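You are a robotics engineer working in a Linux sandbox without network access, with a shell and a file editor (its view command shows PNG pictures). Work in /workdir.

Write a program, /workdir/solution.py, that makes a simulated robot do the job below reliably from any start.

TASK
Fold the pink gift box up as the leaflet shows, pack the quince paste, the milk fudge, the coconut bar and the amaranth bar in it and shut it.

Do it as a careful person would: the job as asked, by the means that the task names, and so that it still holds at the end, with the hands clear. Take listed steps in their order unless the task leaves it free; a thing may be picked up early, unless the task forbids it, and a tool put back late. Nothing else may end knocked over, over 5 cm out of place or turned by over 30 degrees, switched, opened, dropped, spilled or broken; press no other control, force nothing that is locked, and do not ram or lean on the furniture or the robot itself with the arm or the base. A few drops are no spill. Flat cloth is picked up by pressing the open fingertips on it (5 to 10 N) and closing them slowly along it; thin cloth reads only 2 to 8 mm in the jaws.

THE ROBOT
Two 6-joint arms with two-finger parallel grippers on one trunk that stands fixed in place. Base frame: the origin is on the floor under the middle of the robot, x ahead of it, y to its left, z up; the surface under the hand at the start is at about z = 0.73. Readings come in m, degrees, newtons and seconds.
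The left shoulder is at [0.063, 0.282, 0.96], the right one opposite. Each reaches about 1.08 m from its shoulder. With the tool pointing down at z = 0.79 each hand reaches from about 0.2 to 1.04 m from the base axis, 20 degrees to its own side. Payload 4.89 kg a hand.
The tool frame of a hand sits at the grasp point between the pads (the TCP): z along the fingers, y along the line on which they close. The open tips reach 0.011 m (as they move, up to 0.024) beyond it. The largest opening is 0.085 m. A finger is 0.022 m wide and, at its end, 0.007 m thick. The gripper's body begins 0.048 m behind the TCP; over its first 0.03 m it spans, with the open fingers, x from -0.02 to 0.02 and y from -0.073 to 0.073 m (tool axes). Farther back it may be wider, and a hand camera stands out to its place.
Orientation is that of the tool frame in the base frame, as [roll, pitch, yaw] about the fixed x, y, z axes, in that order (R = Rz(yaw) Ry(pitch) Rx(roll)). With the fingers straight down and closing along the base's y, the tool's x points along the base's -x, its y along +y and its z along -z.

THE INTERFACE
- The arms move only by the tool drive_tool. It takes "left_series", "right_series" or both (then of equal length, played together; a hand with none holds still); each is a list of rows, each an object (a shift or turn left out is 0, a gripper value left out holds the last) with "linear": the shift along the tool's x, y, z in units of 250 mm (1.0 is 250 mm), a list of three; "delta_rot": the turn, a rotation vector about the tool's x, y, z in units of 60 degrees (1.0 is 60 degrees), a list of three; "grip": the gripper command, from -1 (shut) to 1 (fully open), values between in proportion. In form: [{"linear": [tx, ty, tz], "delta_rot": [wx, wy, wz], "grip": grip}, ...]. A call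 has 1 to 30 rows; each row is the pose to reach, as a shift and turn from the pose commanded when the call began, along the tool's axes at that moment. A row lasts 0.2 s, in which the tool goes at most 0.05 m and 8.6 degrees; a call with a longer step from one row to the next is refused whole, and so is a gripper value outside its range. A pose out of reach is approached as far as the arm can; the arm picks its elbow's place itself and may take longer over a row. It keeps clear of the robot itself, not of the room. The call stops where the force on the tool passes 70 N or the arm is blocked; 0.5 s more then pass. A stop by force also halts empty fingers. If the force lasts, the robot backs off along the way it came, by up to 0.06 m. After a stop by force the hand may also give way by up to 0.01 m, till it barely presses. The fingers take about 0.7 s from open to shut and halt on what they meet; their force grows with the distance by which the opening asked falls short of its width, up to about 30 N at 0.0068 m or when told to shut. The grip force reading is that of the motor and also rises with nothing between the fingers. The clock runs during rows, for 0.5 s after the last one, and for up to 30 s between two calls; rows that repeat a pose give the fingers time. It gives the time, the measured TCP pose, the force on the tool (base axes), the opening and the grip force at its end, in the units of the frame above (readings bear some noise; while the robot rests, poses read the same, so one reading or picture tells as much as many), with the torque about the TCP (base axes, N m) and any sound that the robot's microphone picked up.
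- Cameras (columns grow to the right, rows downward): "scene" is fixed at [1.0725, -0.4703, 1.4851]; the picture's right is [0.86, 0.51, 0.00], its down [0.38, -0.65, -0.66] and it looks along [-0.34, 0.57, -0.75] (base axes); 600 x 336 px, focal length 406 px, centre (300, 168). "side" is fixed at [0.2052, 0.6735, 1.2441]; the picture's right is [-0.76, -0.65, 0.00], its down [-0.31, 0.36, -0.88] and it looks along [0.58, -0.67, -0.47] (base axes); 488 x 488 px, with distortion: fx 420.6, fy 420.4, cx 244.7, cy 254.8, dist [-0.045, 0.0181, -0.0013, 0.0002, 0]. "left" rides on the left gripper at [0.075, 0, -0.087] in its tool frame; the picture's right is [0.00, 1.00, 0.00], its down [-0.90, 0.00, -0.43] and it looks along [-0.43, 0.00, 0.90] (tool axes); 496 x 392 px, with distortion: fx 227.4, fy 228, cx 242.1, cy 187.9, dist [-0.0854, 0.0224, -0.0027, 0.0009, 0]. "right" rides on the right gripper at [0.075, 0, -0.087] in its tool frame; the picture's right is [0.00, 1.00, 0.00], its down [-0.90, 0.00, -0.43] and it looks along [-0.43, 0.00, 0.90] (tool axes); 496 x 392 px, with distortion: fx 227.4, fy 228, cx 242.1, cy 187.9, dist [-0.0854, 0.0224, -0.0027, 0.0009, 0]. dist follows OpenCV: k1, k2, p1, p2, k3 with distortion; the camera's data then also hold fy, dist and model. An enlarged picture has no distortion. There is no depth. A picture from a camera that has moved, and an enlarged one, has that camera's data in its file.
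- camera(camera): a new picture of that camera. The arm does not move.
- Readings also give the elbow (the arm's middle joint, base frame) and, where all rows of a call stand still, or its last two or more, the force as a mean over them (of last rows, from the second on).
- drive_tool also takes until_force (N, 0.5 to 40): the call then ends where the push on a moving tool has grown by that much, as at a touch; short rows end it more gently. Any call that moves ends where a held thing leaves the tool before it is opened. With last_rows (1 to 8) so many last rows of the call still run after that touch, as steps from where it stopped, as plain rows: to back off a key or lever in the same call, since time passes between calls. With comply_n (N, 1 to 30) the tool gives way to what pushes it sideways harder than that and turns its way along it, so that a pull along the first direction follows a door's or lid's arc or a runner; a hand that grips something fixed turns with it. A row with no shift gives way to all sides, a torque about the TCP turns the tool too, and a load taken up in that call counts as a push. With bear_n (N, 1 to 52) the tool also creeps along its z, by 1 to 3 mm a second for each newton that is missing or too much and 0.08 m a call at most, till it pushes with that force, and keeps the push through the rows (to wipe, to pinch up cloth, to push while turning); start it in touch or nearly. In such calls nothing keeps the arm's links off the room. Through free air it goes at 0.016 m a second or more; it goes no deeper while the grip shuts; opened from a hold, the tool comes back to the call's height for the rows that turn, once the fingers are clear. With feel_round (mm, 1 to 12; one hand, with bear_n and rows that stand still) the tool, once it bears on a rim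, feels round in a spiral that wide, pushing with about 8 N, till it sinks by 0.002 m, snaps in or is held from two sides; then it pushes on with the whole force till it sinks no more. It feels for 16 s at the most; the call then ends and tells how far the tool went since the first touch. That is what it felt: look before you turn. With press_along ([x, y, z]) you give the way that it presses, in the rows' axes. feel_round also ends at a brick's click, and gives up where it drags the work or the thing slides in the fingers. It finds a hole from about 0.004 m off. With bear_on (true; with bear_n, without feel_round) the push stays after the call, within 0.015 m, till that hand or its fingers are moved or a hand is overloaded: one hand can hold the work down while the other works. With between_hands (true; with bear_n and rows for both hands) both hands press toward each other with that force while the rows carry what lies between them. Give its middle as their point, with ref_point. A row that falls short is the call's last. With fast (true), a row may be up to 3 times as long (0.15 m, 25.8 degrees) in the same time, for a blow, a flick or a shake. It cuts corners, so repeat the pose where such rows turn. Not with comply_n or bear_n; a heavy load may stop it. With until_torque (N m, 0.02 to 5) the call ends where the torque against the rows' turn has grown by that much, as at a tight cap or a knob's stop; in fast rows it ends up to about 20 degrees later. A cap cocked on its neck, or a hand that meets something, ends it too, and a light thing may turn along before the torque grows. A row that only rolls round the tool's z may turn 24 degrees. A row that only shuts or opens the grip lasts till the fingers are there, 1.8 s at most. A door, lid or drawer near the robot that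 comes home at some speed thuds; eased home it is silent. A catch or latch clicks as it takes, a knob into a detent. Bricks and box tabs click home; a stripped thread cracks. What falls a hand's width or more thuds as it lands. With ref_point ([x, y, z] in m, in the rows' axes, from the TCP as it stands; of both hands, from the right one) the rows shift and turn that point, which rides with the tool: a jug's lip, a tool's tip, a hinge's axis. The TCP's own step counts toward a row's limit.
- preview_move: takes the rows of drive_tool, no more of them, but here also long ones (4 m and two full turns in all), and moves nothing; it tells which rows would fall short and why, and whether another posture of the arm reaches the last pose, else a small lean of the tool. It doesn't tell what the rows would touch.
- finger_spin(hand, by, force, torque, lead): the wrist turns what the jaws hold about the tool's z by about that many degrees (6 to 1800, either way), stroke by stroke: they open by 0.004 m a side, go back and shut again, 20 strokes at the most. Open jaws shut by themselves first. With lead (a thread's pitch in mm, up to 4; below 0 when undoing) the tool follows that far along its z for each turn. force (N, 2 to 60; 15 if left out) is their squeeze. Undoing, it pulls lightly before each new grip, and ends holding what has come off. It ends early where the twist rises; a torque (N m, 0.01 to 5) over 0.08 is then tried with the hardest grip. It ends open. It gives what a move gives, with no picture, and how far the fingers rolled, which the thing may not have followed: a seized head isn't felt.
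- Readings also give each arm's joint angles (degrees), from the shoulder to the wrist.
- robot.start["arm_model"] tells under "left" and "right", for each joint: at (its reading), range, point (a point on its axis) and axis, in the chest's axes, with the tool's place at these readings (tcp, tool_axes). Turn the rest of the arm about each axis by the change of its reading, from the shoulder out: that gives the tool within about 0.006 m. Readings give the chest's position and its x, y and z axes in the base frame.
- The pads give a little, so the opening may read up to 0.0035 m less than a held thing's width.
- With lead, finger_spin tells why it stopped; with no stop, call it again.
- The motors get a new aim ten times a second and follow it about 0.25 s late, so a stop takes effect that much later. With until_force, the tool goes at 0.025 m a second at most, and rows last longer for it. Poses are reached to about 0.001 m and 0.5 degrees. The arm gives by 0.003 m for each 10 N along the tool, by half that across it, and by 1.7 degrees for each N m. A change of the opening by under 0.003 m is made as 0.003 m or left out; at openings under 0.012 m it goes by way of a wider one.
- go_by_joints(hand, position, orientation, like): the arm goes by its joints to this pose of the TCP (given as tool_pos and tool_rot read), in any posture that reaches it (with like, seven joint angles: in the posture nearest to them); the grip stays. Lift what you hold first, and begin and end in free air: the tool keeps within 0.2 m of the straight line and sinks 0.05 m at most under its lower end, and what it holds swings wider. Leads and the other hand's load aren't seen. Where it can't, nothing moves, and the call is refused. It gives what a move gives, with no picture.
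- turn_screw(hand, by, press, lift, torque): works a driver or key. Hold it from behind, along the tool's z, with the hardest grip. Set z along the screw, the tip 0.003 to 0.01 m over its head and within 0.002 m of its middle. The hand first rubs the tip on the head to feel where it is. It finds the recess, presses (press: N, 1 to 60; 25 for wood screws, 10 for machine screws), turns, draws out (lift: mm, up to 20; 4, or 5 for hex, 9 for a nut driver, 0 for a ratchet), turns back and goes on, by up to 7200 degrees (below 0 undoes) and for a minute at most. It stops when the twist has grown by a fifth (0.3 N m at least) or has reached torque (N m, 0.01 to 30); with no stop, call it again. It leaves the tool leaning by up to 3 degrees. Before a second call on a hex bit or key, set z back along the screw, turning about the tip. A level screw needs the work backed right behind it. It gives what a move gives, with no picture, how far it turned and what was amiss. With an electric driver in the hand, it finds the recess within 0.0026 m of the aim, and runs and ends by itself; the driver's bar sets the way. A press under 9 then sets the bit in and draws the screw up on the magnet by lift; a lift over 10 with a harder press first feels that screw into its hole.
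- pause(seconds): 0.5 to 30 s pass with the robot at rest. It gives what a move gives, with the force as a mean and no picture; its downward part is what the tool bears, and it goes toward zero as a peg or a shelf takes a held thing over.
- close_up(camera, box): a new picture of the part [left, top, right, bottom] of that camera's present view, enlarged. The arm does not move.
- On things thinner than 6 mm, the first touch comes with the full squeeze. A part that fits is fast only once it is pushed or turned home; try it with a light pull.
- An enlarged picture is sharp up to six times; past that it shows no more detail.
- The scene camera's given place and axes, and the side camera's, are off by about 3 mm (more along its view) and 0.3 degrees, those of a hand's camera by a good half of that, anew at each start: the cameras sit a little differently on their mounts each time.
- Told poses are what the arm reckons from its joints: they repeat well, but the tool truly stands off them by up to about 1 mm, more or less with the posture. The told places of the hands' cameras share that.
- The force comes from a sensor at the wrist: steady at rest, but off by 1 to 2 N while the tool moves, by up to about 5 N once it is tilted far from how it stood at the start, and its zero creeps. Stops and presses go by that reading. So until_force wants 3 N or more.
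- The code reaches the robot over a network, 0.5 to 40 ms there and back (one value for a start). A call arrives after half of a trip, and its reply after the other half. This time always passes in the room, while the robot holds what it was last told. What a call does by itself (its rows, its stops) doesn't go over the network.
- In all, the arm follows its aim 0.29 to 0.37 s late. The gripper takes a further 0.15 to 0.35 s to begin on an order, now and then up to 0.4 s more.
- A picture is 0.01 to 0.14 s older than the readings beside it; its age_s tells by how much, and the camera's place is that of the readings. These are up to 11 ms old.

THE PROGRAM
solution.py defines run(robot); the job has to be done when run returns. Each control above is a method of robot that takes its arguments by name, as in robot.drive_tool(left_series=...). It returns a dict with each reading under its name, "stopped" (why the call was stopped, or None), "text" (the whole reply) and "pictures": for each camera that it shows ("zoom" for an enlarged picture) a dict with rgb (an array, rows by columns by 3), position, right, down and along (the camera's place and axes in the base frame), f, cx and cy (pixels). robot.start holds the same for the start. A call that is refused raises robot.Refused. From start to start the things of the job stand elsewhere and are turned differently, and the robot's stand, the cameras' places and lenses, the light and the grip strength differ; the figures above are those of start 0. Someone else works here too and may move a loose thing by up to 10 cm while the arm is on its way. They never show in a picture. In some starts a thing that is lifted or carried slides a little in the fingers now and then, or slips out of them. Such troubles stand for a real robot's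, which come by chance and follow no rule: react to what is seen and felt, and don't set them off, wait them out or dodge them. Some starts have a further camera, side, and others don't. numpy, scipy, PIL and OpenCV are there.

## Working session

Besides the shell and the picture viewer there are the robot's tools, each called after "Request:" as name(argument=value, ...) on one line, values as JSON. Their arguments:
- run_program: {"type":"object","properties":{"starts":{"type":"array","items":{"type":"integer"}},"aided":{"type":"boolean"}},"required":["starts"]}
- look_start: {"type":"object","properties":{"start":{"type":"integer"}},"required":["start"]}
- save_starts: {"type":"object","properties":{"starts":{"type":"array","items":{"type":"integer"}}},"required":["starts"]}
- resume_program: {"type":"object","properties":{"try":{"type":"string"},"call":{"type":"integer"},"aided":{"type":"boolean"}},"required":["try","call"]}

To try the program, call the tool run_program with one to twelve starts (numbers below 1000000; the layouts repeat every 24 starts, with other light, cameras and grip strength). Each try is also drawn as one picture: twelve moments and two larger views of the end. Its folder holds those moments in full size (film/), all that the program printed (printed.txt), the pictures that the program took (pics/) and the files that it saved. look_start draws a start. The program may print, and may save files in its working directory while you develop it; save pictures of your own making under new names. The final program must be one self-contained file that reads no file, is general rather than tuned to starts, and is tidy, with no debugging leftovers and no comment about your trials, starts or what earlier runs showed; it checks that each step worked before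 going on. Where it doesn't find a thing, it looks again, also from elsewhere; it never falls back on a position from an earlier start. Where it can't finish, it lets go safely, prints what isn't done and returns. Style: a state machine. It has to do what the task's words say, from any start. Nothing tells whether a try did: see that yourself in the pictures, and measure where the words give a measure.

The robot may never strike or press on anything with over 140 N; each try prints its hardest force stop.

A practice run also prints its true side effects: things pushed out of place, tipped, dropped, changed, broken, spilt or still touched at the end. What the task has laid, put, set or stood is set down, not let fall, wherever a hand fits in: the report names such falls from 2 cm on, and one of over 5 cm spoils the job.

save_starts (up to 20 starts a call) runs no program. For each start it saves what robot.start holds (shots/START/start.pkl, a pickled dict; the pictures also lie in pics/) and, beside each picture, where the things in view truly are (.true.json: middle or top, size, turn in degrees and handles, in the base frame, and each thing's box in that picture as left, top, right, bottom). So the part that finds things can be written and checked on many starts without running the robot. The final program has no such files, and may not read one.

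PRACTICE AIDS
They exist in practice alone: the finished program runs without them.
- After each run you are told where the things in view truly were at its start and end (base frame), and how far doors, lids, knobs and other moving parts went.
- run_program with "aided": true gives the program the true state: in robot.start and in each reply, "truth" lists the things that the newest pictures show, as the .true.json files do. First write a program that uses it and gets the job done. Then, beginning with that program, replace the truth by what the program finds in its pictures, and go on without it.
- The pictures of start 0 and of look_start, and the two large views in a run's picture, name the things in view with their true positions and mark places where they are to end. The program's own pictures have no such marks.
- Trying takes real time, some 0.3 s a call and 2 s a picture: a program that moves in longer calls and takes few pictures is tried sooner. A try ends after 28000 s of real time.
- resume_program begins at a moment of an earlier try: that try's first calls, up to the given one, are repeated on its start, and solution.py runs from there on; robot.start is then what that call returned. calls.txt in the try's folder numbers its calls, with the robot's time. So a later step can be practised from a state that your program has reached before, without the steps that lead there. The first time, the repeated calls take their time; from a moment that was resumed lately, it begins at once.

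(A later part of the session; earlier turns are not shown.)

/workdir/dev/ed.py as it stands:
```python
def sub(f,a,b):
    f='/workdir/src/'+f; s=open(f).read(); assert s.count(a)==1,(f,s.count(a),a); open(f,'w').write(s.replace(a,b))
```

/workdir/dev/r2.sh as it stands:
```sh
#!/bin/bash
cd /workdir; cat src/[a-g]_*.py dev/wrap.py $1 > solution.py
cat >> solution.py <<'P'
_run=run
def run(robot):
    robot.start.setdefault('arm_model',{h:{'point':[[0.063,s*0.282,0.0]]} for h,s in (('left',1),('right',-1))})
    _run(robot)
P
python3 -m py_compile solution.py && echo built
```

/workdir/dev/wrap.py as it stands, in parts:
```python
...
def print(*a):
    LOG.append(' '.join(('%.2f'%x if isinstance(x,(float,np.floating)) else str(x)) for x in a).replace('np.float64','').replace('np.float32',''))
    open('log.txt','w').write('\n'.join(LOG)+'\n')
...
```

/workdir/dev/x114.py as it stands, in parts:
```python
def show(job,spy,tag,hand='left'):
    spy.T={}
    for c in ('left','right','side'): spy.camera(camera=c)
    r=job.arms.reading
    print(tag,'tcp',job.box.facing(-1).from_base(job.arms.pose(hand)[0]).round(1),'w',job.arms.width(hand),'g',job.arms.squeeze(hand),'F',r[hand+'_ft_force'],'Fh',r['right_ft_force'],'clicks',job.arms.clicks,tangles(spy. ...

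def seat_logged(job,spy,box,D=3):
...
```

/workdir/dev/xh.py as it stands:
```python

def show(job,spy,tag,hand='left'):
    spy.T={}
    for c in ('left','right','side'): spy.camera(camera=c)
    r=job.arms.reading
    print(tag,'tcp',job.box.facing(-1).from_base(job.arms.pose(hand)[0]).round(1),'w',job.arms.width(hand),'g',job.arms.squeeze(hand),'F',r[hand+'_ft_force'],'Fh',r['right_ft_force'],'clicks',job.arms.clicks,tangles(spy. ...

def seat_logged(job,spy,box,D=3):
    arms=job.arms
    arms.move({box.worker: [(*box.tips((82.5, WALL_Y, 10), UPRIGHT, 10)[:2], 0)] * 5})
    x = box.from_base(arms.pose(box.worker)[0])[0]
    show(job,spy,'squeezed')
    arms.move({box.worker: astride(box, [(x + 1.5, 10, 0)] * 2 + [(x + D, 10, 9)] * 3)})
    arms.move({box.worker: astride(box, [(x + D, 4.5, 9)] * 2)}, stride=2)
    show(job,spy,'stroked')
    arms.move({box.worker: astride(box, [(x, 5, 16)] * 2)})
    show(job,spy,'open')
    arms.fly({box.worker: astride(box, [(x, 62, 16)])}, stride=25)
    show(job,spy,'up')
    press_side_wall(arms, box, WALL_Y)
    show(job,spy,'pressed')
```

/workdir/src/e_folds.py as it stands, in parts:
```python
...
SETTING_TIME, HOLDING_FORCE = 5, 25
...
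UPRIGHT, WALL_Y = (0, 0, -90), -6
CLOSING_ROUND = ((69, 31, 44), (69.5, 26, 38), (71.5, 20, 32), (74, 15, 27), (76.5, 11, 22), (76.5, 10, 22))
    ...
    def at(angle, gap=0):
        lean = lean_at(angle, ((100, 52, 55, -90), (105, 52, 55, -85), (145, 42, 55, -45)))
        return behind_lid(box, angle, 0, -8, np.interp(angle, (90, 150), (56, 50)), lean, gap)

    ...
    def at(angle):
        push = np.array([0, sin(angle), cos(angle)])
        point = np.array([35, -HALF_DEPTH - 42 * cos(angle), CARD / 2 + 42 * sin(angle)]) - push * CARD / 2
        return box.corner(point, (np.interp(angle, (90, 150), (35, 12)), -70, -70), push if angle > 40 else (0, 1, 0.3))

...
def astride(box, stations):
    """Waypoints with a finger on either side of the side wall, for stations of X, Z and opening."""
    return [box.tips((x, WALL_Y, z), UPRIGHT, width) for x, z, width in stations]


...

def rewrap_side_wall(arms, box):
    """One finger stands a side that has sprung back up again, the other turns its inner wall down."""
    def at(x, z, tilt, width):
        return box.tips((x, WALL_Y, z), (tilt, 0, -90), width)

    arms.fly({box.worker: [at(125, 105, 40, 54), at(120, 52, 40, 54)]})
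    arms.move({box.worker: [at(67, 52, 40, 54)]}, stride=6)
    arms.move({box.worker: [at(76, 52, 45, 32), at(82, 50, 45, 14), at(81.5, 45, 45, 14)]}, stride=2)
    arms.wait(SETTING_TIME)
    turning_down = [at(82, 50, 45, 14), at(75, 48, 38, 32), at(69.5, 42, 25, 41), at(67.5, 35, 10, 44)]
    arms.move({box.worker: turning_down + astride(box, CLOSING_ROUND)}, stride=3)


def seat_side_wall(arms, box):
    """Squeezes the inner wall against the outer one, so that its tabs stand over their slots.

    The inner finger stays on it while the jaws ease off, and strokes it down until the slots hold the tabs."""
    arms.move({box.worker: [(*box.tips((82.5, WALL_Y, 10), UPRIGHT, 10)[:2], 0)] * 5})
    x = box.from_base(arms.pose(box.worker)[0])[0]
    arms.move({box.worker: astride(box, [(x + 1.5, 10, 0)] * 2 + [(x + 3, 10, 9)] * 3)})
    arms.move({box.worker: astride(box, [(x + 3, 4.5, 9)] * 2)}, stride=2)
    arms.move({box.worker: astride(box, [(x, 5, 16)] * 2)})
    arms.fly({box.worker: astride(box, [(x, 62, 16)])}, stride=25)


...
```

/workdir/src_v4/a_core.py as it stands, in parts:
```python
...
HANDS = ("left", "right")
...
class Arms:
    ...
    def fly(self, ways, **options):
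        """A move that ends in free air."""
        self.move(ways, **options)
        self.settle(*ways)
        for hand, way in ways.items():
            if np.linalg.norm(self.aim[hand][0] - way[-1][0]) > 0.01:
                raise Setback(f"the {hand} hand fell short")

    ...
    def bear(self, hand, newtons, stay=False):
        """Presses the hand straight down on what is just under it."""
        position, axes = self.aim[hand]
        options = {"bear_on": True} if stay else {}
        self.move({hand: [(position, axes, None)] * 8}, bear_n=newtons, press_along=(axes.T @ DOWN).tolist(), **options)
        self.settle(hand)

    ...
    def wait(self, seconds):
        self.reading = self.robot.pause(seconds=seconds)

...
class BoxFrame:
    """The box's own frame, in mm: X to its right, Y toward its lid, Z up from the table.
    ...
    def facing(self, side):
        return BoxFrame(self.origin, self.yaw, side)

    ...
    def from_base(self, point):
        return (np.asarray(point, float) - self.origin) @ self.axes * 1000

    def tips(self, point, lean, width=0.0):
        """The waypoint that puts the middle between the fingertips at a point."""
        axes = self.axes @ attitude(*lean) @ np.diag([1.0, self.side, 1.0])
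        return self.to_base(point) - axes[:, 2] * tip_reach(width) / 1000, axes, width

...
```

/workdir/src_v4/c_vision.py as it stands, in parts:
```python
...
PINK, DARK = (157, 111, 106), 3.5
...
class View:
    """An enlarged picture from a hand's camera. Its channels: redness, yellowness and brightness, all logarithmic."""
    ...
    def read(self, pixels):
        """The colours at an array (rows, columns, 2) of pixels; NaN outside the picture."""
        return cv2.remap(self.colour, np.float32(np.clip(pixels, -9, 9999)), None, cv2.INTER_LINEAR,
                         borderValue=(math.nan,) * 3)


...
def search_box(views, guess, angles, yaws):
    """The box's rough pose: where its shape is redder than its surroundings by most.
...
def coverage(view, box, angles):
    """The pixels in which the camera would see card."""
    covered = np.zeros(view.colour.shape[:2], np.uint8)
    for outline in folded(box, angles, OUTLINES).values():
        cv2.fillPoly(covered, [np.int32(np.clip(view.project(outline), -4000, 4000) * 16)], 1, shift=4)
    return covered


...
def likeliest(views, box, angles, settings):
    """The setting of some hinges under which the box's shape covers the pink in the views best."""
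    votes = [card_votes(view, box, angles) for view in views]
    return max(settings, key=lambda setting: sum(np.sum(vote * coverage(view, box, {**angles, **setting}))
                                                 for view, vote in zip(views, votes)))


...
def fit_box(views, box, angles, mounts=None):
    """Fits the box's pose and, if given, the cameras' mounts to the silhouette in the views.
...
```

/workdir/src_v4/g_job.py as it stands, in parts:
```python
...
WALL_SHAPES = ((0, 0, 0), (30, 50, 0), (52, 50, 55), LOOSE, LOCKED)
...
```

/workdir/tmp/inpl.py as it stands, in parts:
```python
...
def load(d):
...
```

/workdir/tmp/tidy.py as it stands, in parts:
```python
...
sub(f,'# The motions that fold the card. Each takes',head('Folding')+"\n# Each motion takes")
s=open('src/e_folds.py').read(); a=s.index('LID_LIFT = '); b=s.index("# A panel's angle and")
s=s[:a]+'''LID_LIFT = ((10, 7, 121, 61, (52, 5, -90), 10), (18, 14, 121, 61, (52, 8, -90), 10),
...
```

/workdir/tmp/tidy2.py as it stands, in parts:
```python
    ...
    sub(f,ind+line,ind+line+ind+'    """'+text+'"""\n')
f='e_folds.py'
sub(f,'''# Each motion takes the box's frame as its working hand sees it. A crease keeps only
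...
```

Request:
resume_program(try="101_start217", call=193, aided=true)

```text
start 217: the program ran to its end; ended at 369 s after 31 calls; force stops 0; side effects: sweets box front is still touched; picture: runs/113_start217/film.png
truly, at the start (base frame, m): pink gift box middle [0.737, 0.099, 0.731], turned -124.0 degrees; quince paste middle [0.712, 0.44, 0.739], turned 75.0 degrees; pink gift box inside top [0.74, 0.097, 0.732], turned -124.0 degrees; milk fudge middle [0.975, -0.126, 0.739], turned -92.0 degrees; coconut bar middle [0.758, -0.179, 0.739], turned -55.0 degrees; amaranth bar middle [0.991, 0.227, 0.739], turned 178.0 degrees; pink gift box right inner wall middle [0.642, -0.04, 0.731], turned to 0.0 degrees (shut 90.0, open 0.0); pink gift box right wall top middle [0.658, -0.017, 0.731], turned to 0.0 degrees (shut 90.0, open 0.0); pink gift box right outer wall middle [0.674, 0.006, 0.731], turned to -0.0 degrees (shut 90.0, open 0.0); pink gift box right front ear middle [0.612, 0.054, 0.731], turned to -0.0 degrees (shut 90.0, open 0.0); pink gift box right back ear middle [0.741, -0.033, 0.731], turned to 0.0 degrees (shut 90.0, open 0.0); pink gift box right lid wing middle [0.814, -0.071, 0.731], turned to 0.0 degrees (shut 90.0, open 0.0); pink gift box front wall middle [0.671, 0.143, 0.731], turned to 0.0 degrees (shut 90.0, open 0.0); pink gift box left front ear middle [0.732, 0.231, 0.731], turned to -0.0 degrees (shut 90.0, open 0.0); pink gift box back wall middle [0.803, 0.054, 0.731], turned to -0.0 degrees (shut 90.0, open 0.0); pink gift box lid middle [0.867, 0.01, 0.731], turned to -0.0 degrees (shut 90.0, open 0.0)
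truly, at the end (base frame, m): pink gift box middle [0.642, 0.058, 0.731], turned -91.0 degrees; quince paste middle [0.712, 0.44, 0.739], turned 75.0 degrees; pink gift box inside top [0.646, 0.058, 0.732], turned -91.0 degrees; milk fudge middle [0.918, -0.161, 0.739], turned -90.0 degrees; coconut bar middle [0.848, -0.16, 0.739], turned -86.0 degrees; amaranth bar middle [0.83, 0.333, 0.739], turned -95.0 degrees; pink gift box left wall top middle [0.644, 0.142, 0.783], turned to 90.1 degrees (shut 90.0, open 0.0); pink gift box front wall middle [0.589, 0.059, 0.757], turned to 89.7 degrees (shut 90.0, open 0.0); pink gift box right front ear middle [0.61, -0.023, 0.756], turned to 94.3 degrees (shut 90.0, open 0.0); pink gift box left inner wall middle [0.644, 0.14, 0.757], turned to 90.1 degrees (shut 90.0, open 0.0); pink gift box left outer wall middle [0.644, 0.144, 0.757], turned to 89.5 degrees (shut 90.0, open 0.0); pink gift box left lid wing middle [0.707, 0.154, 0.837], turned to 0.0 degrees (shut 90.0, open 0.0); pink gift box left back ear middle [0.675, 0.141, 0.757], turned to 89.4 degrees (shut 90.0, open 0.0); pink gift box right back ear middle [0.672, -0.028, 0.757], turned to 84.7 degrees (shut 90.0, open 0.0); pink gift box right outer wall middle [0.64, -0.054, 0.731], turned to 0.1 degrees (shut 90.0, open 0.0); pink gift box lid middle [0.705, 0.057, 0.835], turned to -4.4 degrees (shut 90.0, open 0.0)
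truly, parts that move: pink gift box right inner wall turns from 90 (shut) to 0 (open) degrees: 0 at the start, 0 to 0 on the way, 0 at the end; pink gift box right wall top turns from 90 (shut) to 0 (open) degrees: 0 at the start, 0 to 0 on the way, 0 at the end; pink gift box right outer wall turns from 90 (shut) to 0 (open) degrees: -0 at the start, -0 to 0.1 on the way, 0.1 at the end; pink gift box right front ear turns from 90 (shut) to 0 (open) degrees: -0 at the start, -0 to 94.3 on the way, 94.3 at the end; pink gift box right back ear turns from 90 (shut) to 0 (open) degrees: 0 at the start, 0 to 84.7 on the way, 84.7 at the end; pink gift box right lid wing turns from 90 (shut) to 0 (open) degrees: 0 at the start, 0 to 0 on the way, 0 at the end; pink gift box front wall turns from 90 (shut) to 0 (open) degrees: 0 at the start, 0 to 89.9 on the way, 89.7 at the end; pink gift box left front ear turns from 90 (shut) to 0 (open) degrees: -0 at the start, -0 to 92.7 on the way, 89.5 at the end
```

```bash
cd /workdir && cat runs/113_start217/log.txt; cat dev/xh.py > dev/x114.py; cat >> dev/x114.py <<'E'
def experiment(job,spy):
    job.box=BoxFrame((0.6432,0.0571,0.73),-91.3); box=job.box.facing(-1); arms=job.arms; y=WALL_Y
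    move=arms.move; k=[0]
    def logged(*a,**kw):
        move(*a,**kw); k[0]+=1; show(job,spy,f'm{k[0]}')
    arms.move=logged
    rewrap_side_wall(arms,box)
    arms.move=move
    seat_logged(job,spy,box)
E
dev/r2.sh dev/x114.py
```

```text
   ! 4 experiment row 17 (left hand): the held thing left the tool l:z0.765 w22.0 F1.5
wrapped tcp [76.6 -6.1 34.5] w 22.00 g 1.30 F [-1.0, 1.0, 2.0] Fh [1.9, 0.4, -0.6] clicks 0 box 643,58,-91 bw=85 fw=90 lbe=90 lfe=93 liw=66 low=90 lwt=94 rbe=85 rfe=94
squeezed tcp [83.5 -5.7 34.8] w 6.40 g 43.60 F [0.3, 2.0, 4.0] Fh [1.1, -1.4, -0.8] clicks 0 box 642,57,-91 fw=90 lbe=90 lfe=90 liw=107 low=90 lwt=73 rbe=85 rfe=94
stroked tcp [86.1 -6.  28.4] w 8.10 g 0.70 F [-0.4, -0.7, 1.4] Fh [1.3, 2.1, -1.1] clicks 0 box 642,59,-91 bw=84 fw=90 lbe=89 lfe=90 liw=99 low=90 lwt=81 rbe=85 rfe=94
open tcp [83.8 -6.1 28.5] w 16.00 g 0.00 F [-0.7, -0.3, 0.5] Fh [1.4, 1.7, -1.2] clicks 0 box 642,58,-91 bw=84 fw=90 lbe=89 lfe=90 liw=98 low=90 lwt=81 rbe=85 rfe=94
up tcp [83.6 -6.3 86.3] w 16.00 g 0.10 F [-0.4, -0.1, 0.2] Fh [1.4, 1.3, -0.6] clicks 0 box 642,58,-91 fw=90 lbe=89 lfe=90 liw=98 low=90 lwt=81 rbe=85 rfe=94
   ! 27 press_side_wall/bear  heard: click, click
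pressed tcp [82.5 -6.  93. ] w 0.00 g 33.60 F [0.1, -0.1, 0.7] Fh [1.4, 1.3, -1.0] clicks 2 box 642,58,-91 fw=90 lbe=89 lfe=90 liw=90 low=90 lwt=90 rbe=85 rfe=94
[369s #31] end
built
```

Request:
resume_program(try="101_start217", call=213, aided=true)

```text
start 217: the program ran to its end; ended at 414 s after 42 calls; force stops 0; side effects: sweets box front is still touched; picture: runs/114_start217/film.png
truly, at the start (base frame, m): pink gift box middle [0.737, 0.099, 0.731], turned -124.0 degrees; quince paste middle [0.712, 0.44, 0.739], turned 75.0 degrees; pink gift box inside top [0.74, 0.097, 0.732], turned -124.0 degrees; milk fudge middle [0.975, -0.126, 0.739], turned -92.0 degrees; coconut bar middle [0.758, -0.179, 0.739], turned -55.0 degrees; amaranth bar middle [0.991, 0.227, 0.739], turned 178.0 degrees; pink gift box right inner wall middle [0.642, -0.04, 0.731], turned to 0.0 degrees (shut 90.0, open 0.0); pink gift box right wall top middle [0.658, -0.017, 0.731], turned to 0.0 degrees (shut 90.0, open 0.0); pink gift box right outer wall middle [0.674, 0.006, 0.731], turned to -0.0 degrees (shut 90.0, open 0.0); pink gift box right front ear middle [0.612, 0.054, 0.731], turned to -0.0 degrees (shut 90.0, open 0.0); pink gift box right back ear middle [0.741, -0.033, 0.731], turned to 0.0 degrees (shut 90.0, open 0.0); pink gift box right lid wing middle [0.814, -0.071, 0.731], turned to 0.0 degrees (shut 90.0, open 0.0); pink gift box front wall middle [0.671, 0.143, 0.731], turned to 0.0 degrees (shut 90.0, open 0.0); pink gift box left front ear middle [0.732, 0.231, 0.731], turned to -0.0 degrees (shut 90.0, open 0.0); pink gift box back wall middle [0.803, 0.054, 0.731], turned to -0.0 degrees (shut 90.0, open 0.0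); pink gift box lid middle [0.867, 0.01, 0.731], turned to -0.0 degrees (shut 90.0, open 0.0)
truly, at the end (base frame, m): pink gift box middle [0.643, 0.058, 0.731], turned -91.0 degrees; quince paste middle [0.712, 0.44, 0.739], turned 75.0 degrees; pink gift box inside top [0.647, 0.057, 0.732], turned -91.0 degrees; milk fudge middle [0.918, -0.161, 0.739], turned -90.0 degrees; coconut bar middle [0.848, -0.16, 0.739], turned -86.0 degrees; amaranth bar middle [0.83, 0.333, 0.739], turned -95.0 degrees; pink gift box left inner wall middle [0.645, 0.153, 0.788], turned to 59.5 degrees (shut 90.0, open 0.0); pink gift box front wall middle [0.589, 0.059, 0.757], turned to 89.7 degrees (shut 90.0, open 0.0); pink gift box right front ear middle [0.61, -0.024, 0.756], turned to 94.3 degrees (shut 90.0, open 0.0); pink gift box left wall top middle [0.645, 0.176, 0.774], turned to 42.6 degrees (shut 90.0, open 0.0); pink gift box left front ear middle [0.614, 0.142, 0.756], turned to 89.4 degrees (shut 90.0, open 0.0); pink gift box left outer wall middle [0.645, 0.16, 0.751], turned to 50.5 degrees (shut 90.0, open 0.0); pink gift box left back ear middle [0.677, 0.141, 0.758], turned to 88.7 degrees (shut 90.0, open 0.0); pink gift box left lid wing middle [0.714, 0.153, 0.836], turned to 0.0 degrees (shut 90.0, open 0.0); pink gift box right back ear middle [0.674, -0.029, 0.758], turned to 84.6 degrees (shut 90.0, open 0.0); pink gift box right outer wall middle [0.64, -0.054, 0.731], turned to 0.2 degrees (shut 90.0, open 0.0)
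truly, parts that move: pink gift box right inner wall turns from 90 (shut) to 0 (open) degrees: 0 at the start, 0 to 0 on the way, 0 at the end; pink gift box right wall top turns from 90 (shut) to 0 (open) degrees: 0 at the start, 0 to 0 on the way, -0 at the end; pink gift box right outer wall turns from 90 (shut) to 0 (open) degrees: -0 at the start, -0 to 0.2 on the way, 0.2 at the end; pink gift box right front ear turns from 90 (shut) to 0 (open) degrees: -0 at the start, -0 to 94.3 on the way, 94.3 at the end; pink gift box right back ear turns from 90 (shut) to 0 (open) degrees: 0 at the start, 0 to 84.7 on the way, 84.6 at the end; pink gift box right lid wing turns from 90 (shut) to 0 (open) degrees: 0 at the start, 0 to 0 on the way, 0 at the end; pink gift box front wall turns from 90 (shut) to 0 (open) degrees: 0 at the start, 0 to 90.2 on the way, 89.7 at the end; pink gift box left front ear turns from 90 (shut) to 0 (open) degrees: -0 at the start, -0 to 91.5 on the way, 89.4 at the end
```

```bash
cd /workdir && cat runs/114_start217/log.txt; cp final_v1.py solution.py
```

```text
m1 tcp [132.4  -7.2  66.9] w 54.30 g 0.10 F [-0.8, -0.4, 0.2] Fh [1.0, 1.2, -1.1] clicks 0 box 643,57,-91 fw=90 lbe=89 lfe=89 liw=59 low=49 lwt=42 rbe=85 rfe=94
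m2 tcp [80.5 -5.4 67.3] w 54.30 g 0.50 F [-1.2, 1.4, 1.6] Fh [1.4, 1.0, -1.2] clicks 0 box 643,57,-91 fw=90 lbe=89 lfe=89 liw=59 low=86 lwt=42 rbe=85 rfe=94
m3 tcp [99.8 -4.9 63.5] w 14.00 g 0.80 F [-1.0, 1.3, 2.9] Fh [1.6, 0.5, -1.2] clicks 0 box 643,57,-91 fw=90 lbe=89 lfe=92 liw=72 low=88 lwt=60 rbe=85 rfe=94
m4 tcp [76.8 -5.3 34.4] w 21.60 g 0.60 F [-1.4, -0.7, 0.8] Fh [1.7, 0.8, -1.4] clicks 0 box 643,58,-91 bw=84 fw=90 lbe=89 lfe=91 liw=94 low=89 lwt=67 rbe=85 rfe=94
squeezed tcp [83.2 -5.6 33.8] w 6.40 g 43.40 F [0.2, 1.5, 0.8] Fh [0.8, -1.3, -1.4] clicks 0 box 642,57,-91 bw=84 fw=90 lbe=90 lfe=90 liw=108 low=90 lwt=72 rbe=85 rfe=94
stroked tcp [85.8 -4.9 30. ] w 8.50 g 1.20 F [-1.1, -2.6, 1.4] Fh [1.4, 3.7, -1.5] clicks 0 box 642,58,-91 bw=84 fw=90 lbe=90 lfe=90 liw=107 low=90 lwt=73 rbe=85 rfe=94
open tcp [83.6 -5.5 30. ] w 16.40 g 0.40 F [-0.3, -0.3, 0.5] Fh [1.4, 1.9, -1.2] clicks 0 box 642,58,-91 bw=84 fw=90 lbe=89 lfe=90 liw=102 low=89 lwt=72 rbe=85 rfe=94
up tcp [83.7 -5.2 86.6] w 16.40 g 0.00 F [-0.6, 0.2, 0.6] Fh [1.5, 1.2, -1.5] clicks 0 box 643,57,-91 fw=90 lbe=89 lfe=89 liw=62 low=59 lwt=44 rbe=85 rfe=94
pressed tcp [82.6 -6.5 93.7] w 0.00 g 31.90 F [-0.5, -0.2, 0.0] Fh [1.7, 1.1, -1.4] clicks 0 box 643,58,-91 fw=90 lbe=89 lfe=89 liw=60 low=50 lwt=43 rbe=85 rfe=94
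[414s #42] end
```

```bash
cd /workdir && python3 - <<'E'
import sys; sys.path.insert(0,'dev')
from ed import sub
sub('e_folds.py','''    arms.move({box.worker: [at(67, 52, 40, 54)]}, stride=6)
    arms.move({box.worker: [at(76, 52, 45, 32), at(82, 50, 45, 14), at(81.5, 45, 45, 14)]}, stride=2)
    arms.wait(SETTING_TIME)
    turning_down = [at(82, 50, 45, 14), at(75, 48, 38, 32), at(69.5, 42, 25, 41), at(67.5, 35, 10, 44)]
''','''    arms.move({box.worker: [at(67, 52, 40, 54)]}, stride=6)
    arms.move({box.worker: [at(77, 54, 50, 30)] + [at(84, 54, 52, 8)] * 4 + [at(83.5, 45, 52, 8)]}, stride=2)
    arms.wait(SETTING_TIME)
    turning_down = [at(84, 52, 52, 8), at(75, 48, 38, 32), at(69.5, 42, 25, 41), at(67.5, 35, 10, 44)]
''')
E
dev/r2.sh dev/x114.py
```

```text
built
```

Request:
resume_program(try="101_start217", call=213, aided=true)

```text
start 217: the program ran to its end; ended at 417 s after 46 calls; force stops 0; side effects: sweets box front is still touched; picture: runs/115_start217/film.png
truly, at the start (base frame, m): pink gift box middle [0.737, 0.099, 0.731], turned -124.0 degrees; quince paste middle [0.712, 0.44, 0.739], turned 75.0 degrees; pink gift box inside top [0.74, 0.097, 0.732], turned -124.0 degrees; milk fudge middle [0.975, -0.126, 0.739], turned -92.0 degrees; coconut bar middle [0.758, -0.179, 0.739], turned -55.0 degrees; amaranth bar middle [0.991, 0.227, 0.739], turned 178.0 degrees; pink gift box right inner wall middle [0.642, -0.04, 0.731], turned to 0.0 degrees (shut 90.0, open 0.0); pink gift box right wall top middle [0.658, -0.017, 0.731], turned to 0.0 degrees (shut 90.0, open 0.0); pink gift box right outer wall middle [0.674, 0.006, 0.731], turned to -0.0 degrees (shut 90.0, open 0.0); pink gift box right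 front ear middle [0.612, 0.054, 0.731], turned to -0.0 degrees (shut 90.0, open 0.0); pink gift box right back ear middle [0.741, -0.033, 0.731], turned to 0.0 degrees (shut 90.0, open 0.0); pink gift box right lid wing middle [0.814, -0.071, 0.731], turned to 0.0 degrees (shut 90.0, open 0.0); pink gift box front wall middle [0.671, 0.143, 0.731], turned to 0.0 degrees (shut 90.0, open 0.0); pink gift box left front ear middle [0.732, 0.231, 0.731], turned to -0.0 degrees (shut 90.0, open 0.0); pink gift box back wall middle [0.803, 0.054, 0.731], turned to -0.0 degrees (shut 90.0, open 0.0); pink gift box lid middle [0.867, 0.01, 0.731], turned to -0.0 degrees (shut 90.0, open 0.0)
truly, at the end (base frame, m): pink gift box middle [0.643, 0.057, 0.731], turned -91.0 degrees; quince paste middle [0.712, 0.44, 0.739], turned 75.0 degrees; pink gift box inside top [0.647, 0.057, 0.732], turned -91.0 degrees; milk fudge middle [0.918, -0.161, 0.739], turned -90.0 degrees; coconut bar middle [0.848, -0.16, 0.739], turned -86.0 degrees; amaranth bar middle [0.83, 0.333, 0.739], turned -95.0 degrees; pink gift box left wall top middle [0.644, 0.141, 0.783], turned to 88.3 degrees (shut 90.0, open 0.0); pink gift box front wall middle [0.589, 0.059, 0.757], turned to 89.7 degrees (shut 90.0, open 0.0); pink gift box right front ear middle [0.61, -0.024, 0.756], turned to 94.3 degrees (shut 90.0, open 0.0); pink gift box left inner wall middle [0.644, 0.138, 0.758], turned to 90.9 degrees (shut 90.0, open 0.0); pink gift box left outer wall middle [0.644, 0.143, 0.757], turned to 89.5 degrees (shut 90.0, open 0.0); pink gift box left lid wing middle [0.708, 0.153, 0.837], turned to 0.0 degrees (shut 90.0, open 0.0); pink gift box left front ear middle [0.614, 0.142, 0.756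], turned to 89.5 degrees (shut 90.0, open 0.0); pink gift box left back ear middle [0.676, 0.14, 0.757], turned to 89.4 degrees (shut 90.0, open 0.0); pink gift box right back ear middle [0.672, -0.029, 0.757], turned to 84.6 degrees (shut 90.0, open 0.0); pink gift box right outer wall middle [0.64, -0.055, 0.731], turned to 0.3 degrees (shut 90.0, open 0.0)
truly, parts that move: pink gift box right inner wall turns from 90 (shut) to 0 (open) degrees: 0 at the start, 0 to 0 on the way, 0 at the end; pink gift box right wall top turns from 90 (shut) to 0 (open) degrees: 0 at the start, 0 to 0 on the way, -0 at the end; pink gift box right outer wall turns from 90 (shut) to 0 (open) degrees: -0 at the start, -0 to 0.3 on the way, 0.3 at the end; pink gift box right front ear turns from 90 (shut) to 0 (open) degrees: -0 at the start, -0 to 94.3 on the way, 94.3 at the end; pink gift box right back ear turns from 90 (shut) to 0 (open) degrees: 0 at the start, 0 to 84.7 on the way, 84.6 at the end; pink gift box right lid wing turns from 90 (shut) to 0 (open) degrees: 0 at the start, 0 to 0 on the way, 0 at the end; pink gift box front wall turns from 90 (shut) to 0 (open) degrees: 0 at the start, 0 to 90.2 on the way, 89.7 at the end; pink gift box left front ear turns from 90 (shut) to 0 (open) degrees: -0 at the start, -0 to 92.8 on the way, 89.5 at the end
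```

```bash
cd /workdir && cat runs/115_start217/log.txt; cp final_v1.py solution.py
```

```text
m1 tcp [132.7  -7.   66.9] w 54.30 g 0.10 F [-1.0, 0.0, 0.0] Fh [1.5, 1.6, -1.9] clicks 0 box 643,57,-91 fw=90 lbe=89 lfe=89 liw=59 low=49 lwt=42 rbe=85 rfe=94
m2 tcp [80.5 -5.3 67.1] w 54.30 g 0.60 F [-1.3, 1.4, 1.5] Fh [1.5, 1.1, -1.3] clicks 0 box 643,57,-91 fw=90 lbe=89 lfe=89 liw=59 low=86 lwt=42 rbe=85 rfe=94
   ! 11 rewrap_side_wall/logged row 15 (left hand): the held thing left the tool l:z0.799 w7.5 F0.3
m3 tcp [102.7  -5.7  64.9] w 9.60 g 5.10 F [-2.9, 1.2, 12.6] Fh [1.8, 0.6, -1.0] clicks 0 box 643,57,-91 fw=90 lbe=89 lfe=93 liw=60 low=89 lwt=72 rbe=85 rfe=94
m4 tcp [102.7  -5.7  64.9] w 9.60 g 5.10 F [-2.9, 1.2, 12.6] Fh [1.8, 0.6, -1.0] clicks 0 box 643,57,-91 fw=90 lbe=89 lfe=93 liw=60 low=89 lwt=73 rbe=85 rfe=94
m5 tcp [76.6 -5.8 33.9] w 21.60 g 0.00 F [-0.9, 0.2, 0.9] Fh [1.9, 1.6, -1.0] clicks 0 box 643,57,-91 bw=84 fw=90 lbe=89 lfe=92 liw=94 low=89 lwt=67 rbe=85 rfe=94
squeezed tcp [83.  -5.8 33.8] w 6.40 g 43.30 F [0.6, 2.3, 1.3] Fh [0.6, -1.2, -0.9] clicks 0 box 643,56,-91 bw=84 fw=90 lbe=90 lfe=90 liw=108 low=90 lwt=72 rbe=85 rfe=94
stroked tcp [85.4 -6.4 28.7] w 8.50 g 0.60 F [-0.4, -2.0, 1.3] Fh [1.1, 3.0, -1.0] clicks 0 box 642,58,-91 bw=84 fw=90 lbe=90 lfe=90 liw=106 low=90 lwt=74 rbe=85 rfe=94
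open tcp [82.8 -5.6 29. ] w 16.40 g 0.10 F [-0.2, -0.2, 0.3] Fh [1.6, 1.3, -1.1] clicks 0 box 643,57,-91 bw=84 fw=90 lbe=90 lfe=90 liw=105 low=90 lwt=74 rbe=85 rfe=94
up tcp [82.9 -5.8 86.1] w 16.40 g 0.10 F [0.1, -0.7, 0.2] Fh [1.7, 1.5, -1.1] clicks 0 box 642,58,-91 fw=90 lbe=90 lfe=90 liw=105 low=90 lwt=74 rbe=85 rfe=94
   ! 42 press_side_wall/bear  heard: click, click
pressed tcp [83.  -6.1 93. ] w 0.00 g 32.40 F [0.1, -0.3, -0.3] Fh [1.8, 1.4, -1.3] clicks 2 box 643,57,-91 fw=90 lbe=89 lfe=90 liw=91 low=90 lwt=88 rbe=85 rfe=94
[417s #46] end
```

```bash
cd /workdir && python3 - <<'E'
import sys; sys.path.insert(0,'dev')
from ed import sub
sub('e_folds.py','''    arms.move({box.worker: [at(77, 54, 50, 30)] + [at(84, 54, 52, 8)] * 4 + [at(83.5, 45, 52, 8)]}, stride=2)
    arms.wait(SETTING_TIME)
''','''    arms.move({box.worker: [at(77, 54, 50, 30)] + [at(84, 54, 52, 8)] * 4 + [at(83, 47, 52, 8)]}, stride=2)
    arms.bear(box.worker, HOLDING_FORCE, stay=True)
    arms.wait(SETTING_TIME)
    arms.move({box.worker: [(*arms.aim[box.worker],None)]})
''')
E
dev/r2.sh dev/x114.py
```

```text
built
```

Request:
resume_program(try="101_start217", call=213, aided=true)

```text
start 217: the program ran to its end; ended at 420 s after 54 calls; force stops 0; side effects: sweets box front is still touched; picture: runs/116_start217/film.png
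truly, at the start (base frame, m): pink gift box middle [0.737, 0.099, 0.731], turned -124.0 degrees; quince paste middle [0.712, 0.44, 0.739], turned 75.0 degrees; pink gift box inside top [0.74, 0.097, 0.732], turned -124.0 degrees; milk fudge middle [0.975, -0.126, 0.739], turned -92.0 degrees; coconut bar middle [0.758, -0.179, 0.739], turned -55.0 degrees; amaranth bar middle [0.991, 0.227, 0.739], turned 178.0 degrees; pink gift box right inner wall middle [0.642, -0.04, 0.731], turned to 0.0 degrees (shut 90.0, open 0.0); pink gift box right wall top middle [0.658, -0.017, 0.731], turned to 0.0 degrees (shut 90.0, open 0.0); pink gift box right outer wall middle [0.674, 0.006, 0.731], turned to -0.0 degrees (shut 90.0, open 0.0); pink gift box right front ear middle [0.612, 0.054, 0.731], turned to -0.0 degrees (shut 90.0, open 0.0); pink gift box right back ear middle [0.741, -0.033, 0.731], turned to 0.0 degrees (shut 90.0, open 0.0); pink gift box right lid wing middle [0.814, -0.071, 0.731], turned to 0.0 degrees (shut 90.0, open 0.0); pink gift box front wall middle [0.671, 0.143, 0.731], turned to 0.0 degrees (shut 90.0, open 0.0); pink gift box left front ear middle [0.732, 0.231, 0.731], turned to -0.0 degrees (shut 90.0, open 0.0); pink gift box back wall middle [0.803, 0.054, 0.731], turned to -0.0 degrees (shut 90.0, open 0.0); pink gift box lid middle [0.867, 0.01, 0.731], turned to -0.0 degrees (shut 90.0, open 0.0)
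truly, at the end (base frame, m): pink gift box middle [0.643, 0.057, 0.731], turned -91.0 degrees; quince paste middle [0.712, 0.44, 0.739], turned 75.0 degrees; pink gift box inside top [0.647, 0.057, 0.732], turned -91.0 degrees; milk fudge middle [0.918, -0.161, 0.739], turned -90.0 degrees; coconut bar middle [0.848, -0.16, 0.739], turned -86.0 degrees; amaranth bar middle [0.83, 0.333, 0.739], turned -95.0 degrees; pink gift box left wall top middle [0.644, 0.141, 0.783], turned to 89.4 degrees (shut 90.0, open 0.0); pink gift box right front ear middle [0.61, -0.024, 0.756], turned to 94.3 degrees (shut 90.0, open 0.0); pink gift box front wall middle [0.589, 0.059, 0.757], turned to 89.6 degrees (shut 90.0, open 0.0); pink gift box left inner wall middle [0.644, 0.139, 0.758], turned to 91.1 degrees (shut 90.0, open 0.0); pink gift box left outer wall middle [0.645, 0.143, 0.757], turned to 89.5 degrees (shut 90.0, open 0.0); pink gift box left lid wing middle [0.708, 0.153, 0.837], turned to 0.0 degrees (shut 90.0, open 0.0); pink gift box left front ear middle [0.614, 0.142, 0.756], turned to 89.5 degrees (shut 90.0, open 0.0); pink gift box left back ear middle [0.676, 0.14, 0.757], turned to 89.4 degrees (shut 90.0, open 0.0); pink gift box right back ear middle [0.672, -0.029, 0.757], turned to 84.6 degrees (shut 90.0, open 0.0); pink gift box right outer wall middle [0.64, -0.055, 0.731], turned to 0.2 degrees (shut 90.0, open 0.0)
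truly, parts that move: pink gift box right inner wall turns from 90 (shut) to 0 (open) degrees: 0 at the start, 0 to 0 on the way, 0 at the end; pink gift box right wall top turns from 90 (shut) to 0 (open) degrees: 0 at the start, 0 to 0 on the way, -0 at the end; pink gift box right outer wall turns from 90 (shut) to 0 (open) degrees: -0 at the start, -0 to 0.2 on the way, 0.2 at the end; pink gift box right front ear turns from 90 (shut) to 0 (open) degrees: -0 at the start, -0 to 94.3 on the way, 94.3 at the end; pink gift box right back ear turns from 90 (shut) to 0 (open) degrees: 0 at the start, 0 to 84.7 on the way, 84.6 at the end; pink gift box right lid wing turns from 90 (shut) to 0 (open) degrees: 0 at the start, 0 to 0 on the way, 0 at the end; pink gift box front wall turns from 90 (shut) to 0 (open) degrees: 0 at the start, 0 to 89.7 on the way, 89.6 at the end; pink gift box left front ear turns from 90 (shut) to 0 (open) degrees: -0 at the start, -0 to 92.8 on the way, 89.5 at the end
```

```bash
cd /workdir && cat runs/116_start217/log.txt; cp final_v1.py solution.py
```

```text
m1 tcp [132.4  -7.2  66.9] w 54.30 g 0.10 F [-0.8, -0.4, 0.2] Fh [1.0, 1.2, -1.1] clicks 0 box 643,58,-91 fw=90 lbe=89 lfe=89 liw=59 low=49 lwt=42 rbe=85 rfe=94
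m2 tcp [80.8 -5.5 67.4] w 54.30 g 0.50 F [-1.2, 1.6, 1.6] Fh [2.0, 0.5, -1.3] clicks 0 box 643,57,-91 fw=90 lbe=89 lfe=89 liw=59 low=85 lwt=42 rbe=85 rfe=94
   ! 11 rewrap_side_wall/logged row 15 (left hand): the held thing left the tool l:z0.799 w7.5 F0.3
m3 tcp [102.1  -5.6  65.7] w 8.80 g 4.30 F [-2.3, 1.1, 9.8] Fh [1.6, 0.2, -0.8] clicks 0 box 643,57,-91 fw=90 lbe=90 lfe=93 liw=60 low=90 lwt=62 rbe=85 rfe=94
m4 tcp [102.1  -5.6  65.7] w 8.80 g 4.30 F [-2.3, 1.1, 9.8] Fh [1.6, 0.2, -0.8] clicks 0 box 643,57,-91 fw=90 lbe=90 lfe=93 liw=60 low=90 lwt=62 rbe=85 rfe=94
m5 tcp [102.2  -5.4  62.5] w 10.40 g 10.20 F [-7.0, 0.9, 24.0] Fh [2.2, 1.0, -1.4] clicks 0 box 643,57,-91 fw=90 lbe=90 lfe=93 liw=60 low=90 lwt=91 rbe=85 rfe=94
m6 tcp [102.2  -5.1  61.6] w 10.40 g 10.60 F [-4.1, -0.8, 23.9] Fh [2.3, 1.5, -1.2] clicks 0 box 643,57,-91 fw=90 lbe=90 lfe=92 liw=59 low=90 lwt=101 rbe=85 rfe=94
m7 tcp [76.1 -6.7 26.1] w 22.00 g 0.80 F [-2.3, -1.3, 7.0] Fh [1.4, 1.0, -1.1] clicks 0 box 643,58,-91 bw=84 fw=90 lbe=90 lfe=90 liw=90 low=90 lwt=72 rbe=85 rfe=94
squeezed tcp [83.5 -6.1 26.3] w 6.40 g 43.60 F [-1.6, 1.1, 6.7] Fh [1.6, -0.6, -1.2] clicks 0 box 643,57,-91 bw=83 fw=90 lbe=90 lfe=90 liw=107 low=90 lwt=73 rbe=85 rfe=94
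stroked tcp [85.6 -6.6 25.8] w 8.50 g 1.60 F [-2.9, -3.1, 16.6] Fh [1.4, 3.7, -0.1] clicks 0 box 643,58,-91 bw=83 fw=90 lbe=89 lfe=90 liw=101 low=90 lwt=80 rbe=85 rfe=94
open tcp [83.6 -6.1 24.4] w 17.20 g 2.00 F [-1.7, -2.4, 13.3] Fh [2.6, 3.8, -1.6] clicks 0 box 643,58,-91 bw=83 fw=90 lbe=89 lfe=90 liw=100 low=90 lwt=80 rbe=85 rfe=94
up tcp [82.7 -6.7 76.3] w 16.40 g 0.10 F [-0.8, -0.6, -0.4] Fh [1.5, 1.5, -1.8] clicks 0 box 643,57,-91 fw=90 lbe=89 lfe=90 liw=99 low=90 lwt=80 rbe=85 rfe=94
   ! 50 press_side_wall/bear  heard: click, click
pressed tcp [82.8 -5.5 92.8] w 0.00 g 32.70 F [0.3, -0.8, 0.0] Fh [2.0, 1.3, -1.6] clicks 2 box 643,57,-91 fw=90 lbe=89 lfe=90 liw=91 low=90 lwt=89 rbe=85 rfe=94
[420s #54] end
```

```bash
cd /workdir && python3 - <<'E'
import sys; sys.path.insert(0,'dev')
from ed import sub
s=open('src/e_folds.py').read()
a=s.index('def rewrap_side_wall'); b=s.index('def seat_side_wall')
s=s[:a]+'''def rewrap_side_wall(arms, box):
    """One finger stands a side that has sprung back up again, the other creases its top and turns the inner wall down."""
    def at(x, z, tilt, width):
        return box.tips((x, WALL_Y, z), (tilt, 0, -90), width)

    arms.fly({box.worker: [at(125, 105, 40, 54), at(120, 52, 40, 54)]})
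    arms.move({box.worker: [at(67, 52, 40, 54)]}, stride=6)
    arms.move({box.worker: [at(77, 54, 50, 30)] + [at(84, 54, 52, 8)] * 4}, stride=2)
    arms.move({box.worker: [at(83, 41, 52, 8)]}, stride=2)
    arms.wait(SETTING_TIME)
    turning_down = [at(84, 52, 52, 8), at(75, 48, 38, 32), at(69.5, 42, 25, 41), at(67.5, 35, 10, 44)]
    arms.move({box.worker: turning_down + astride(box, CLOSING_ROUND)}, stride=3)


'''+s[b:]
open('src/e_folds.py','w').write(s)
E
dev/r2.sh dev/x114.py
```

```text
built
```

Request:
resume_program(try="101_start217", call=213, aided=true)

```text
start 217: the program ran to its end; ended at 417 s after 50 calls; force stops 0; side effects: sweets box front is still touched; picture: runs/117_start217/film.png
truly, at the start (base frame, m): pink gift box middle [0.737, 0.099, 0.731], turned -124.0 degrees; quince paste middle [0.712, 0.44, 0.739], turned 75.0 degrees; pink gift box inside top [0.74, 0.097, 0.732], turned -124.0 degrees; milk fudge middle [0.975, -0.126, 0.739], turned -92.0 degrees; coconut bar middle [0.758, -0.179, 0.739], turned -55.0 degrees; amaranth bar middle [0.991, 0.227, 0.739], turned 178.0 degrees; pink gift box right inner wall middle [0.642, -0.04, 0.731], turned to 0.0 degrees (shut 90.0, open 0.0); pink gift box right wall top middle [0.658, -0.017, 0.731], turned to 0.0 degrees (shut 90.0, open 0.0); pink gift box right outer wall middle [0.674, 0.006, 0.731], turned to -0.0 degrees (shut 90.0, open 0.0); pink gift box right front ear middle [0.612, 0.054, 0.731], turned to -0.0 degrees (shut 90.0, open 0.0); pink gift box right back ear middle [0.741, -0.033, 0.731], turned to 0.0 degrees (shut 90.0, open 0.0); pink gift box right lid wing middle [0.814, -0.071, 0.731], turned to 0.0 degrees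 (shut 90.0, open 0.0); pink gift box front wall middle [0.671, 0.143, 0.731], turned to 0.0 degrees (shut 90.0, open 0.0); pink gift box left front ear middle [0.732, 0.231, 0.731], turned to -0.0 degrees (shut 90.0, open 0.0); pink gift box back wall middle [0.803, 0.054, 0.731], turned to -0.0 degrees (shut 90.0, open 0.0); pink gift box lid middle [0.867, 0.01, 0.731], turned to -0.0 degrees (shut 90.0, open 0.0)
truly, at the end (base frame, m): pink gift box middle [0.643, 0.057, 0.731], turned -91.0 degrees; quince paste middle [0.712, 0.44, 0.739], turned 75.0 degrees; pink gift box inside top [0.647, 0.057, 0.732], turned -91.0 degrees; milk fudge middle [0.918, -0.161, 0.739], turned -90.0 degrees; coconut bar middle [0.848, -0.16, 0.739], turned -86.0 degrees; amaranth bar middle [0.83, 0.333, 0.739], turned -95.0 degrees; pink gift box left wall top middle [0.644, 0.141, 0.783], turned to 88.9 degrees (shut 90.0, open 0.0); pink gift box front wall middle [0.589, 0.059, 0.757], turned to 89.7 degrees (shut 90.0, open 0.0); pink gift box right front ear middle [0.61, -0.024, 0.756], turned to 94.3 degrees (shut 90.0, open 0.0); pink gift box left inner wall middle [0.644, 0.139, 0.758], turned to 90.8 degrees (shut 90.0, open 0.0); pink gift box left outer wall middle [0.644, 0.143, 0.757], turned to 89.5 degrees (shut 90.0, open 0.0); pink gift box left front ear middle [0.614, 0.142, 0.756], turned to 89.5 degrees (shut 90.0, open 0.0); pink gift box left lid wing middle [0.708, 0.153, 0.837], turned to 0.0 degrees (shut 90.0, open 0.0); pink gift box left back ear middle [0.676, 0.14, 0.757], turned to 89.4 degrees (shut 90.0, open 0.0); pink gift box right back ear middle [0.672, -0.029, 0.757], turned to 84.6 degrees (shut 90.0, open 0.0); pink gift box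 right outer wall middle [0.64, -0.055, 0.731], turned to 0.4 degrees (shut 90.0, open 0.0)
truly, parts that move: pink gift box right inner wall turns from 90 (shut) to 0 (open) degrees: 0 at the start, 0 to 0 on the way, 0 at the end; pink gift box right wall top turns from 90 (shut) to 0 (open) degrees: 0 at the start, 0 to 0 on the way, -0 at the end; pink gift box right outer wall turns from 90 (shut) to 0 (open) degrees: -0 at the start, -0 to 0.4 on the way, 0.4 at the end; pink gift box right front ear turns from 90 (shut) to 0 (open) degrees: -0 at the start, -0 to 94.3 on the way, 94.3 at the end; pink gift box right back ear turns from 90 (shut) to 0 (open) degrees: 0 at the start, 0 to 84.7 on the way, 84.6 at the end; pink gift box right lid wing turns from 90 (shut) to 0 (open) degrees: 0 at the start, 0 to 0 on the way, 0 at the end; pink gift box front wall turns from 90 (shut) to 0 (open) degrees: 0 at the start, 0 to 90.3 on the way, 89.7 at the end; pink gift box left front ear turns from 90 (shut) to 0 (open) degrees: -0 at the start, -0 to 92.8 on the way, 89.5 at the end
```

```bash
cd /workdir && cat runs/117_start217/log.txt; cp final_v1.py solution.py
```

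```text
m1 tcp [132.7  -7.   66.9] w 54.30 g 0.10 F [-1.0, 0.0, 0.0] Fh [1.5, 1.6, -1.9] clicks 0 box 643,57,-91 fw=90 lbe=89 lfe=89 liw=59 low=49 lwt=42 rbe=85 rfe=94
m2 tcp [80.8 -5.4 67.1] w 54.30 g 0.60 F [-1.0, 1.7, 1.6] Fh [1.7, 0.6, -1.4] clicks 0 box 643,57,-91 fw=90 lbe=89 lfe=89 liw=59 low=85 lwt=42 rbe=85 rfe=94
   ! 11 rewrap_side_wall/logged row 15 (left hand): the held thing left the tool l:z0.799 w7.5 F0.0
m3 tcp [103.4  -6.2  69.3] w 7.50 g 0.60 F [-0.3, 0.4, 0.0] Fh [1.0, 0.5, -1.4] clicks 0 box 642,57,-91 fw=90 lbe=89 lfe=93 liw=60 low=89 lwt=43 rbe=85 rfe=94
m4 tcp [103.4  -6.2  69.3] w 7.50 g 0.60 F [-0.3, 0.4, 0.0] Fh [1.0, 0.5, -1.4] clicks 0 box 642,57,-91 fw=90 lbe=89 lfe=93 liw=60 low=89 lwt=43 rbe=85 rfe=94
m5 tcp [102.8  -6.   63.6] w 10.00 g 7.70 F [-4.7, 2.0, 18.5] Fh [1.9, 1.0, -1.3] clicks 0 box 643,57,-91 fw=90 lbe=90 lfe=93 liw=59 low=89 lwt=88 rbe=85 rfe=94
m6 tcp [76.3 -5.9 34. ] w 22.00 g 0.10 F [0.6, 0.1, 2.2] Fh [1.7, 1.4, -1.5] clicks 0 box 643,57,-91 bw=84 fw=90 lbe=89 lfe=90 liw=86 low=89 lwt=74 rbe=85 rfe=94
squeezed tcp [83.  -6.1 33.8] w 6.40 g 43.70 F [-0.1, 2.4, 0.3] Fh [0.9, -1.3, -0.9] clicks 0 box 643,57,-91 bw=84 fw=90 lbe=90 lfe=90 liw=107 low=90 lwt=73 rbe=85 rfe=94
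stroked tcp [85.4 -6.3 29. ] w 8.50 g 1.10 F [0.5, -1.9, 2.0] Fh [1.0, 2.5, -0.9] clicks 0 box 642,58,-91 bw=84 fw=90 lbe=90 lfe=90 liw=103 low=90 lwt=77 rbe=85 rfe=94
open tcp [83.1 -6.9 29.1] w 16.40 g 0.10 F [-0.8, -0.7, 1.0] Fh [2.1, 1.2, -1.6] clicks 0 box 643,57,-91 bw=84 fw=90 lbe=89 lfe=90 liw=102 low=90 lwt=77 rbe=85 rfe=94
up tcp [83.  -6.  86.3] w 16.40 g 0.00 F [-0.7, -0.4, 0.4] Fh [1.4, 1.7, -1.4] clicks 0 box 642,58,-91 fw=90 lbe=89 lfe=90 liw=102 low=90 lwt=77 rbe=85 rfe=94
   ! 46 press_side_wall/bear  heard: click, click
pressed tcp [82.7 -6.1 92.2] w 0.00 g 32.50 F [-0.6, -0.2, -0.5] Fh [1.7, 1.7, -2.0] clicks 2 box 643,57,-91 fw=90 lbe=89 lfe=90 liw=91 low=90 lwt=89 rbe=85 rfe=94
[417s #50] end
```

```bash
cd /workdir && sed -i 's/at(83, 41, 52, 8)/at(83, 40, 52, 8)/' src/e_folds.py && cat src/[a-g]_*.py > tmp/cur.py && cat > tmp/o217.py <<'E'
import sys,json,glob; sys.path.insert(0,'/workdir/tmp')
from cur import *
from PIL import Image
P='/workdir/runs/101_start217/pics/'
def view(n,hand,g=1):
    d=json.load(open(P+n+'_zoom.json')); d['rgb']=np.array(Image.open(P+n+'_zoom.png').convert('RGB')); return View(hand,d,gains=g)
first=sorted(glob.glob(P+'*_zoom.png'))[:2]
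G={}
for f,h in zip(first,HANDS):
    v=view(f.split('/')[-1][:3],h); G[h]=PINK/np.median(v.rgb[coverage(v,BoxFrame((0.737,0.099,0.73),-124),{})>0],0)
vs=[view('307','left',G['left']),view('308','right',G['right'])]
top=[view('301','left',G['left']),view('303','right',G['right'])]
base={'front wall':90,'back wall':84,'lid':0,'left front ear':93,'left back ear':90,'right front ear':96,'right back ear':87}
H=['left outer wall','left wall top','left inner wall']
true=BoxFrame((0.643,0.068,0.73),-91)
for name,a in [('s%s'%(s,),{**base,**dict(zip(H,s))}) for s in WALL_SHAPES]+[('true',{**base,'front wall':77,'back wall':76,'lid':-6,'right front ear':76,'right back ear':84,**dict(zip(H,(52,31,73)))})]:
    b=search_box(top,true,a,-90+np.arange(-60,61,4)); b=search_box(top,b,a,b.yaw+np.arange(-20,21,4)); b,ag=fit_box(top,b,a)
    b2,ag2=fit_box(vs,b,a)
    print(name,true.from_base(b.origin).round(1),round(b.yaw,1),round(ag,2),'|',true.from_base(b2.origin).round(1),round(b2.yaw,1),round(ag2,2))
    a=dict(a)
    for k in range(2):
        for S in ([{'back wall':w,'lid':l} for w in range(72,93,4) for l in (-16,-8,0)],[{'front wall':w} for w in (90,85,80,75)],[dict(zip(H,s)) for s in WALL_SHAPES]):
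            a.update(likeliest(vs,b2,a,S))
        b2,ag2=fit_box(vs,b2,a)
        print('    ',[a[k] for k in ['back wall','lid','front wall']+H],true.from_base(b2.origin).round(1),round(b2.yaw,1),round(ag2,2))
E
python3 tmp/o217.py
```

```text
s(0, 0, 0) [ 3.  -4.7  0. ] -88.3 0.14 | [ 3.8 -3.   0. ] -88.3 0.19
     [76, -8, 85, 52, 50, 55] [ 0.9 -0.9  0. ] -90.7 0.2
     [76, -8, 80, 52, 50, 55] [0.2 1.8 0. ] -90.5 0.36
s(30, 50, 0) [ 3. -5.  0.] -88.1 0.13 | [ 7.8 -4.3  0. ] -87.7 0.15
     [76, -8, 85, 52, 50, 55] [ 1.4 -1.   0. ] -89.9 0.22
     [76, -8, 80, 52, 50, 55] [0.2 1.8 0. ] -90.5 0.36
s(52, 50, 55) [-4.8 -4.9  0. ] -89.6 0.17 | [-3.1 -5.3  0. ] -90.1 0.25
     [76, -8, 85, 52, 50, 55] [-0.7 -1.4  0. ] -91.5 0.25
     [76, -8, 80, 52, 50, 55] [0.2 1.8 0. ] -90.5 0.36
s(89, 88, 89) [ 3.9 -6.   0. ] -87.6 0.16 | [ 3.7 -3.   0. ] -88.3 0.19
     [76, -8, 85, 52, 50, 55] [ 0.9 -0.9  0. ] -90.7 0.2
     [76, -8, 80, 52, 50, 55] [0.2 1.8 0. ] -90.5 0.36
s(90, 90, 90) [ 3.5 -5.9  0. ] -87.7 0.16 | [ 3.7 -3.   0. ] -88.3 0.19
     [76, -8, 85, 52, 50, 55] [ 0.9 -1.   0. ] -90.7 0.2
     [76, -8, 80, 52, 50, 55] [0.2 1.8 0. ] -90.5 0.36
true [1.8 1.8 0. ] -90.1 0.4 | [0.8 3.3 0. ] -91.0 0.55
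     [72, 0, 75, 52, 50, 55] [1.  2.4 0. ] -90.5 0.43
     [72, 0, 75, 52, 50, 55] [1.  2.4 0. ] -90.5 0.43
```

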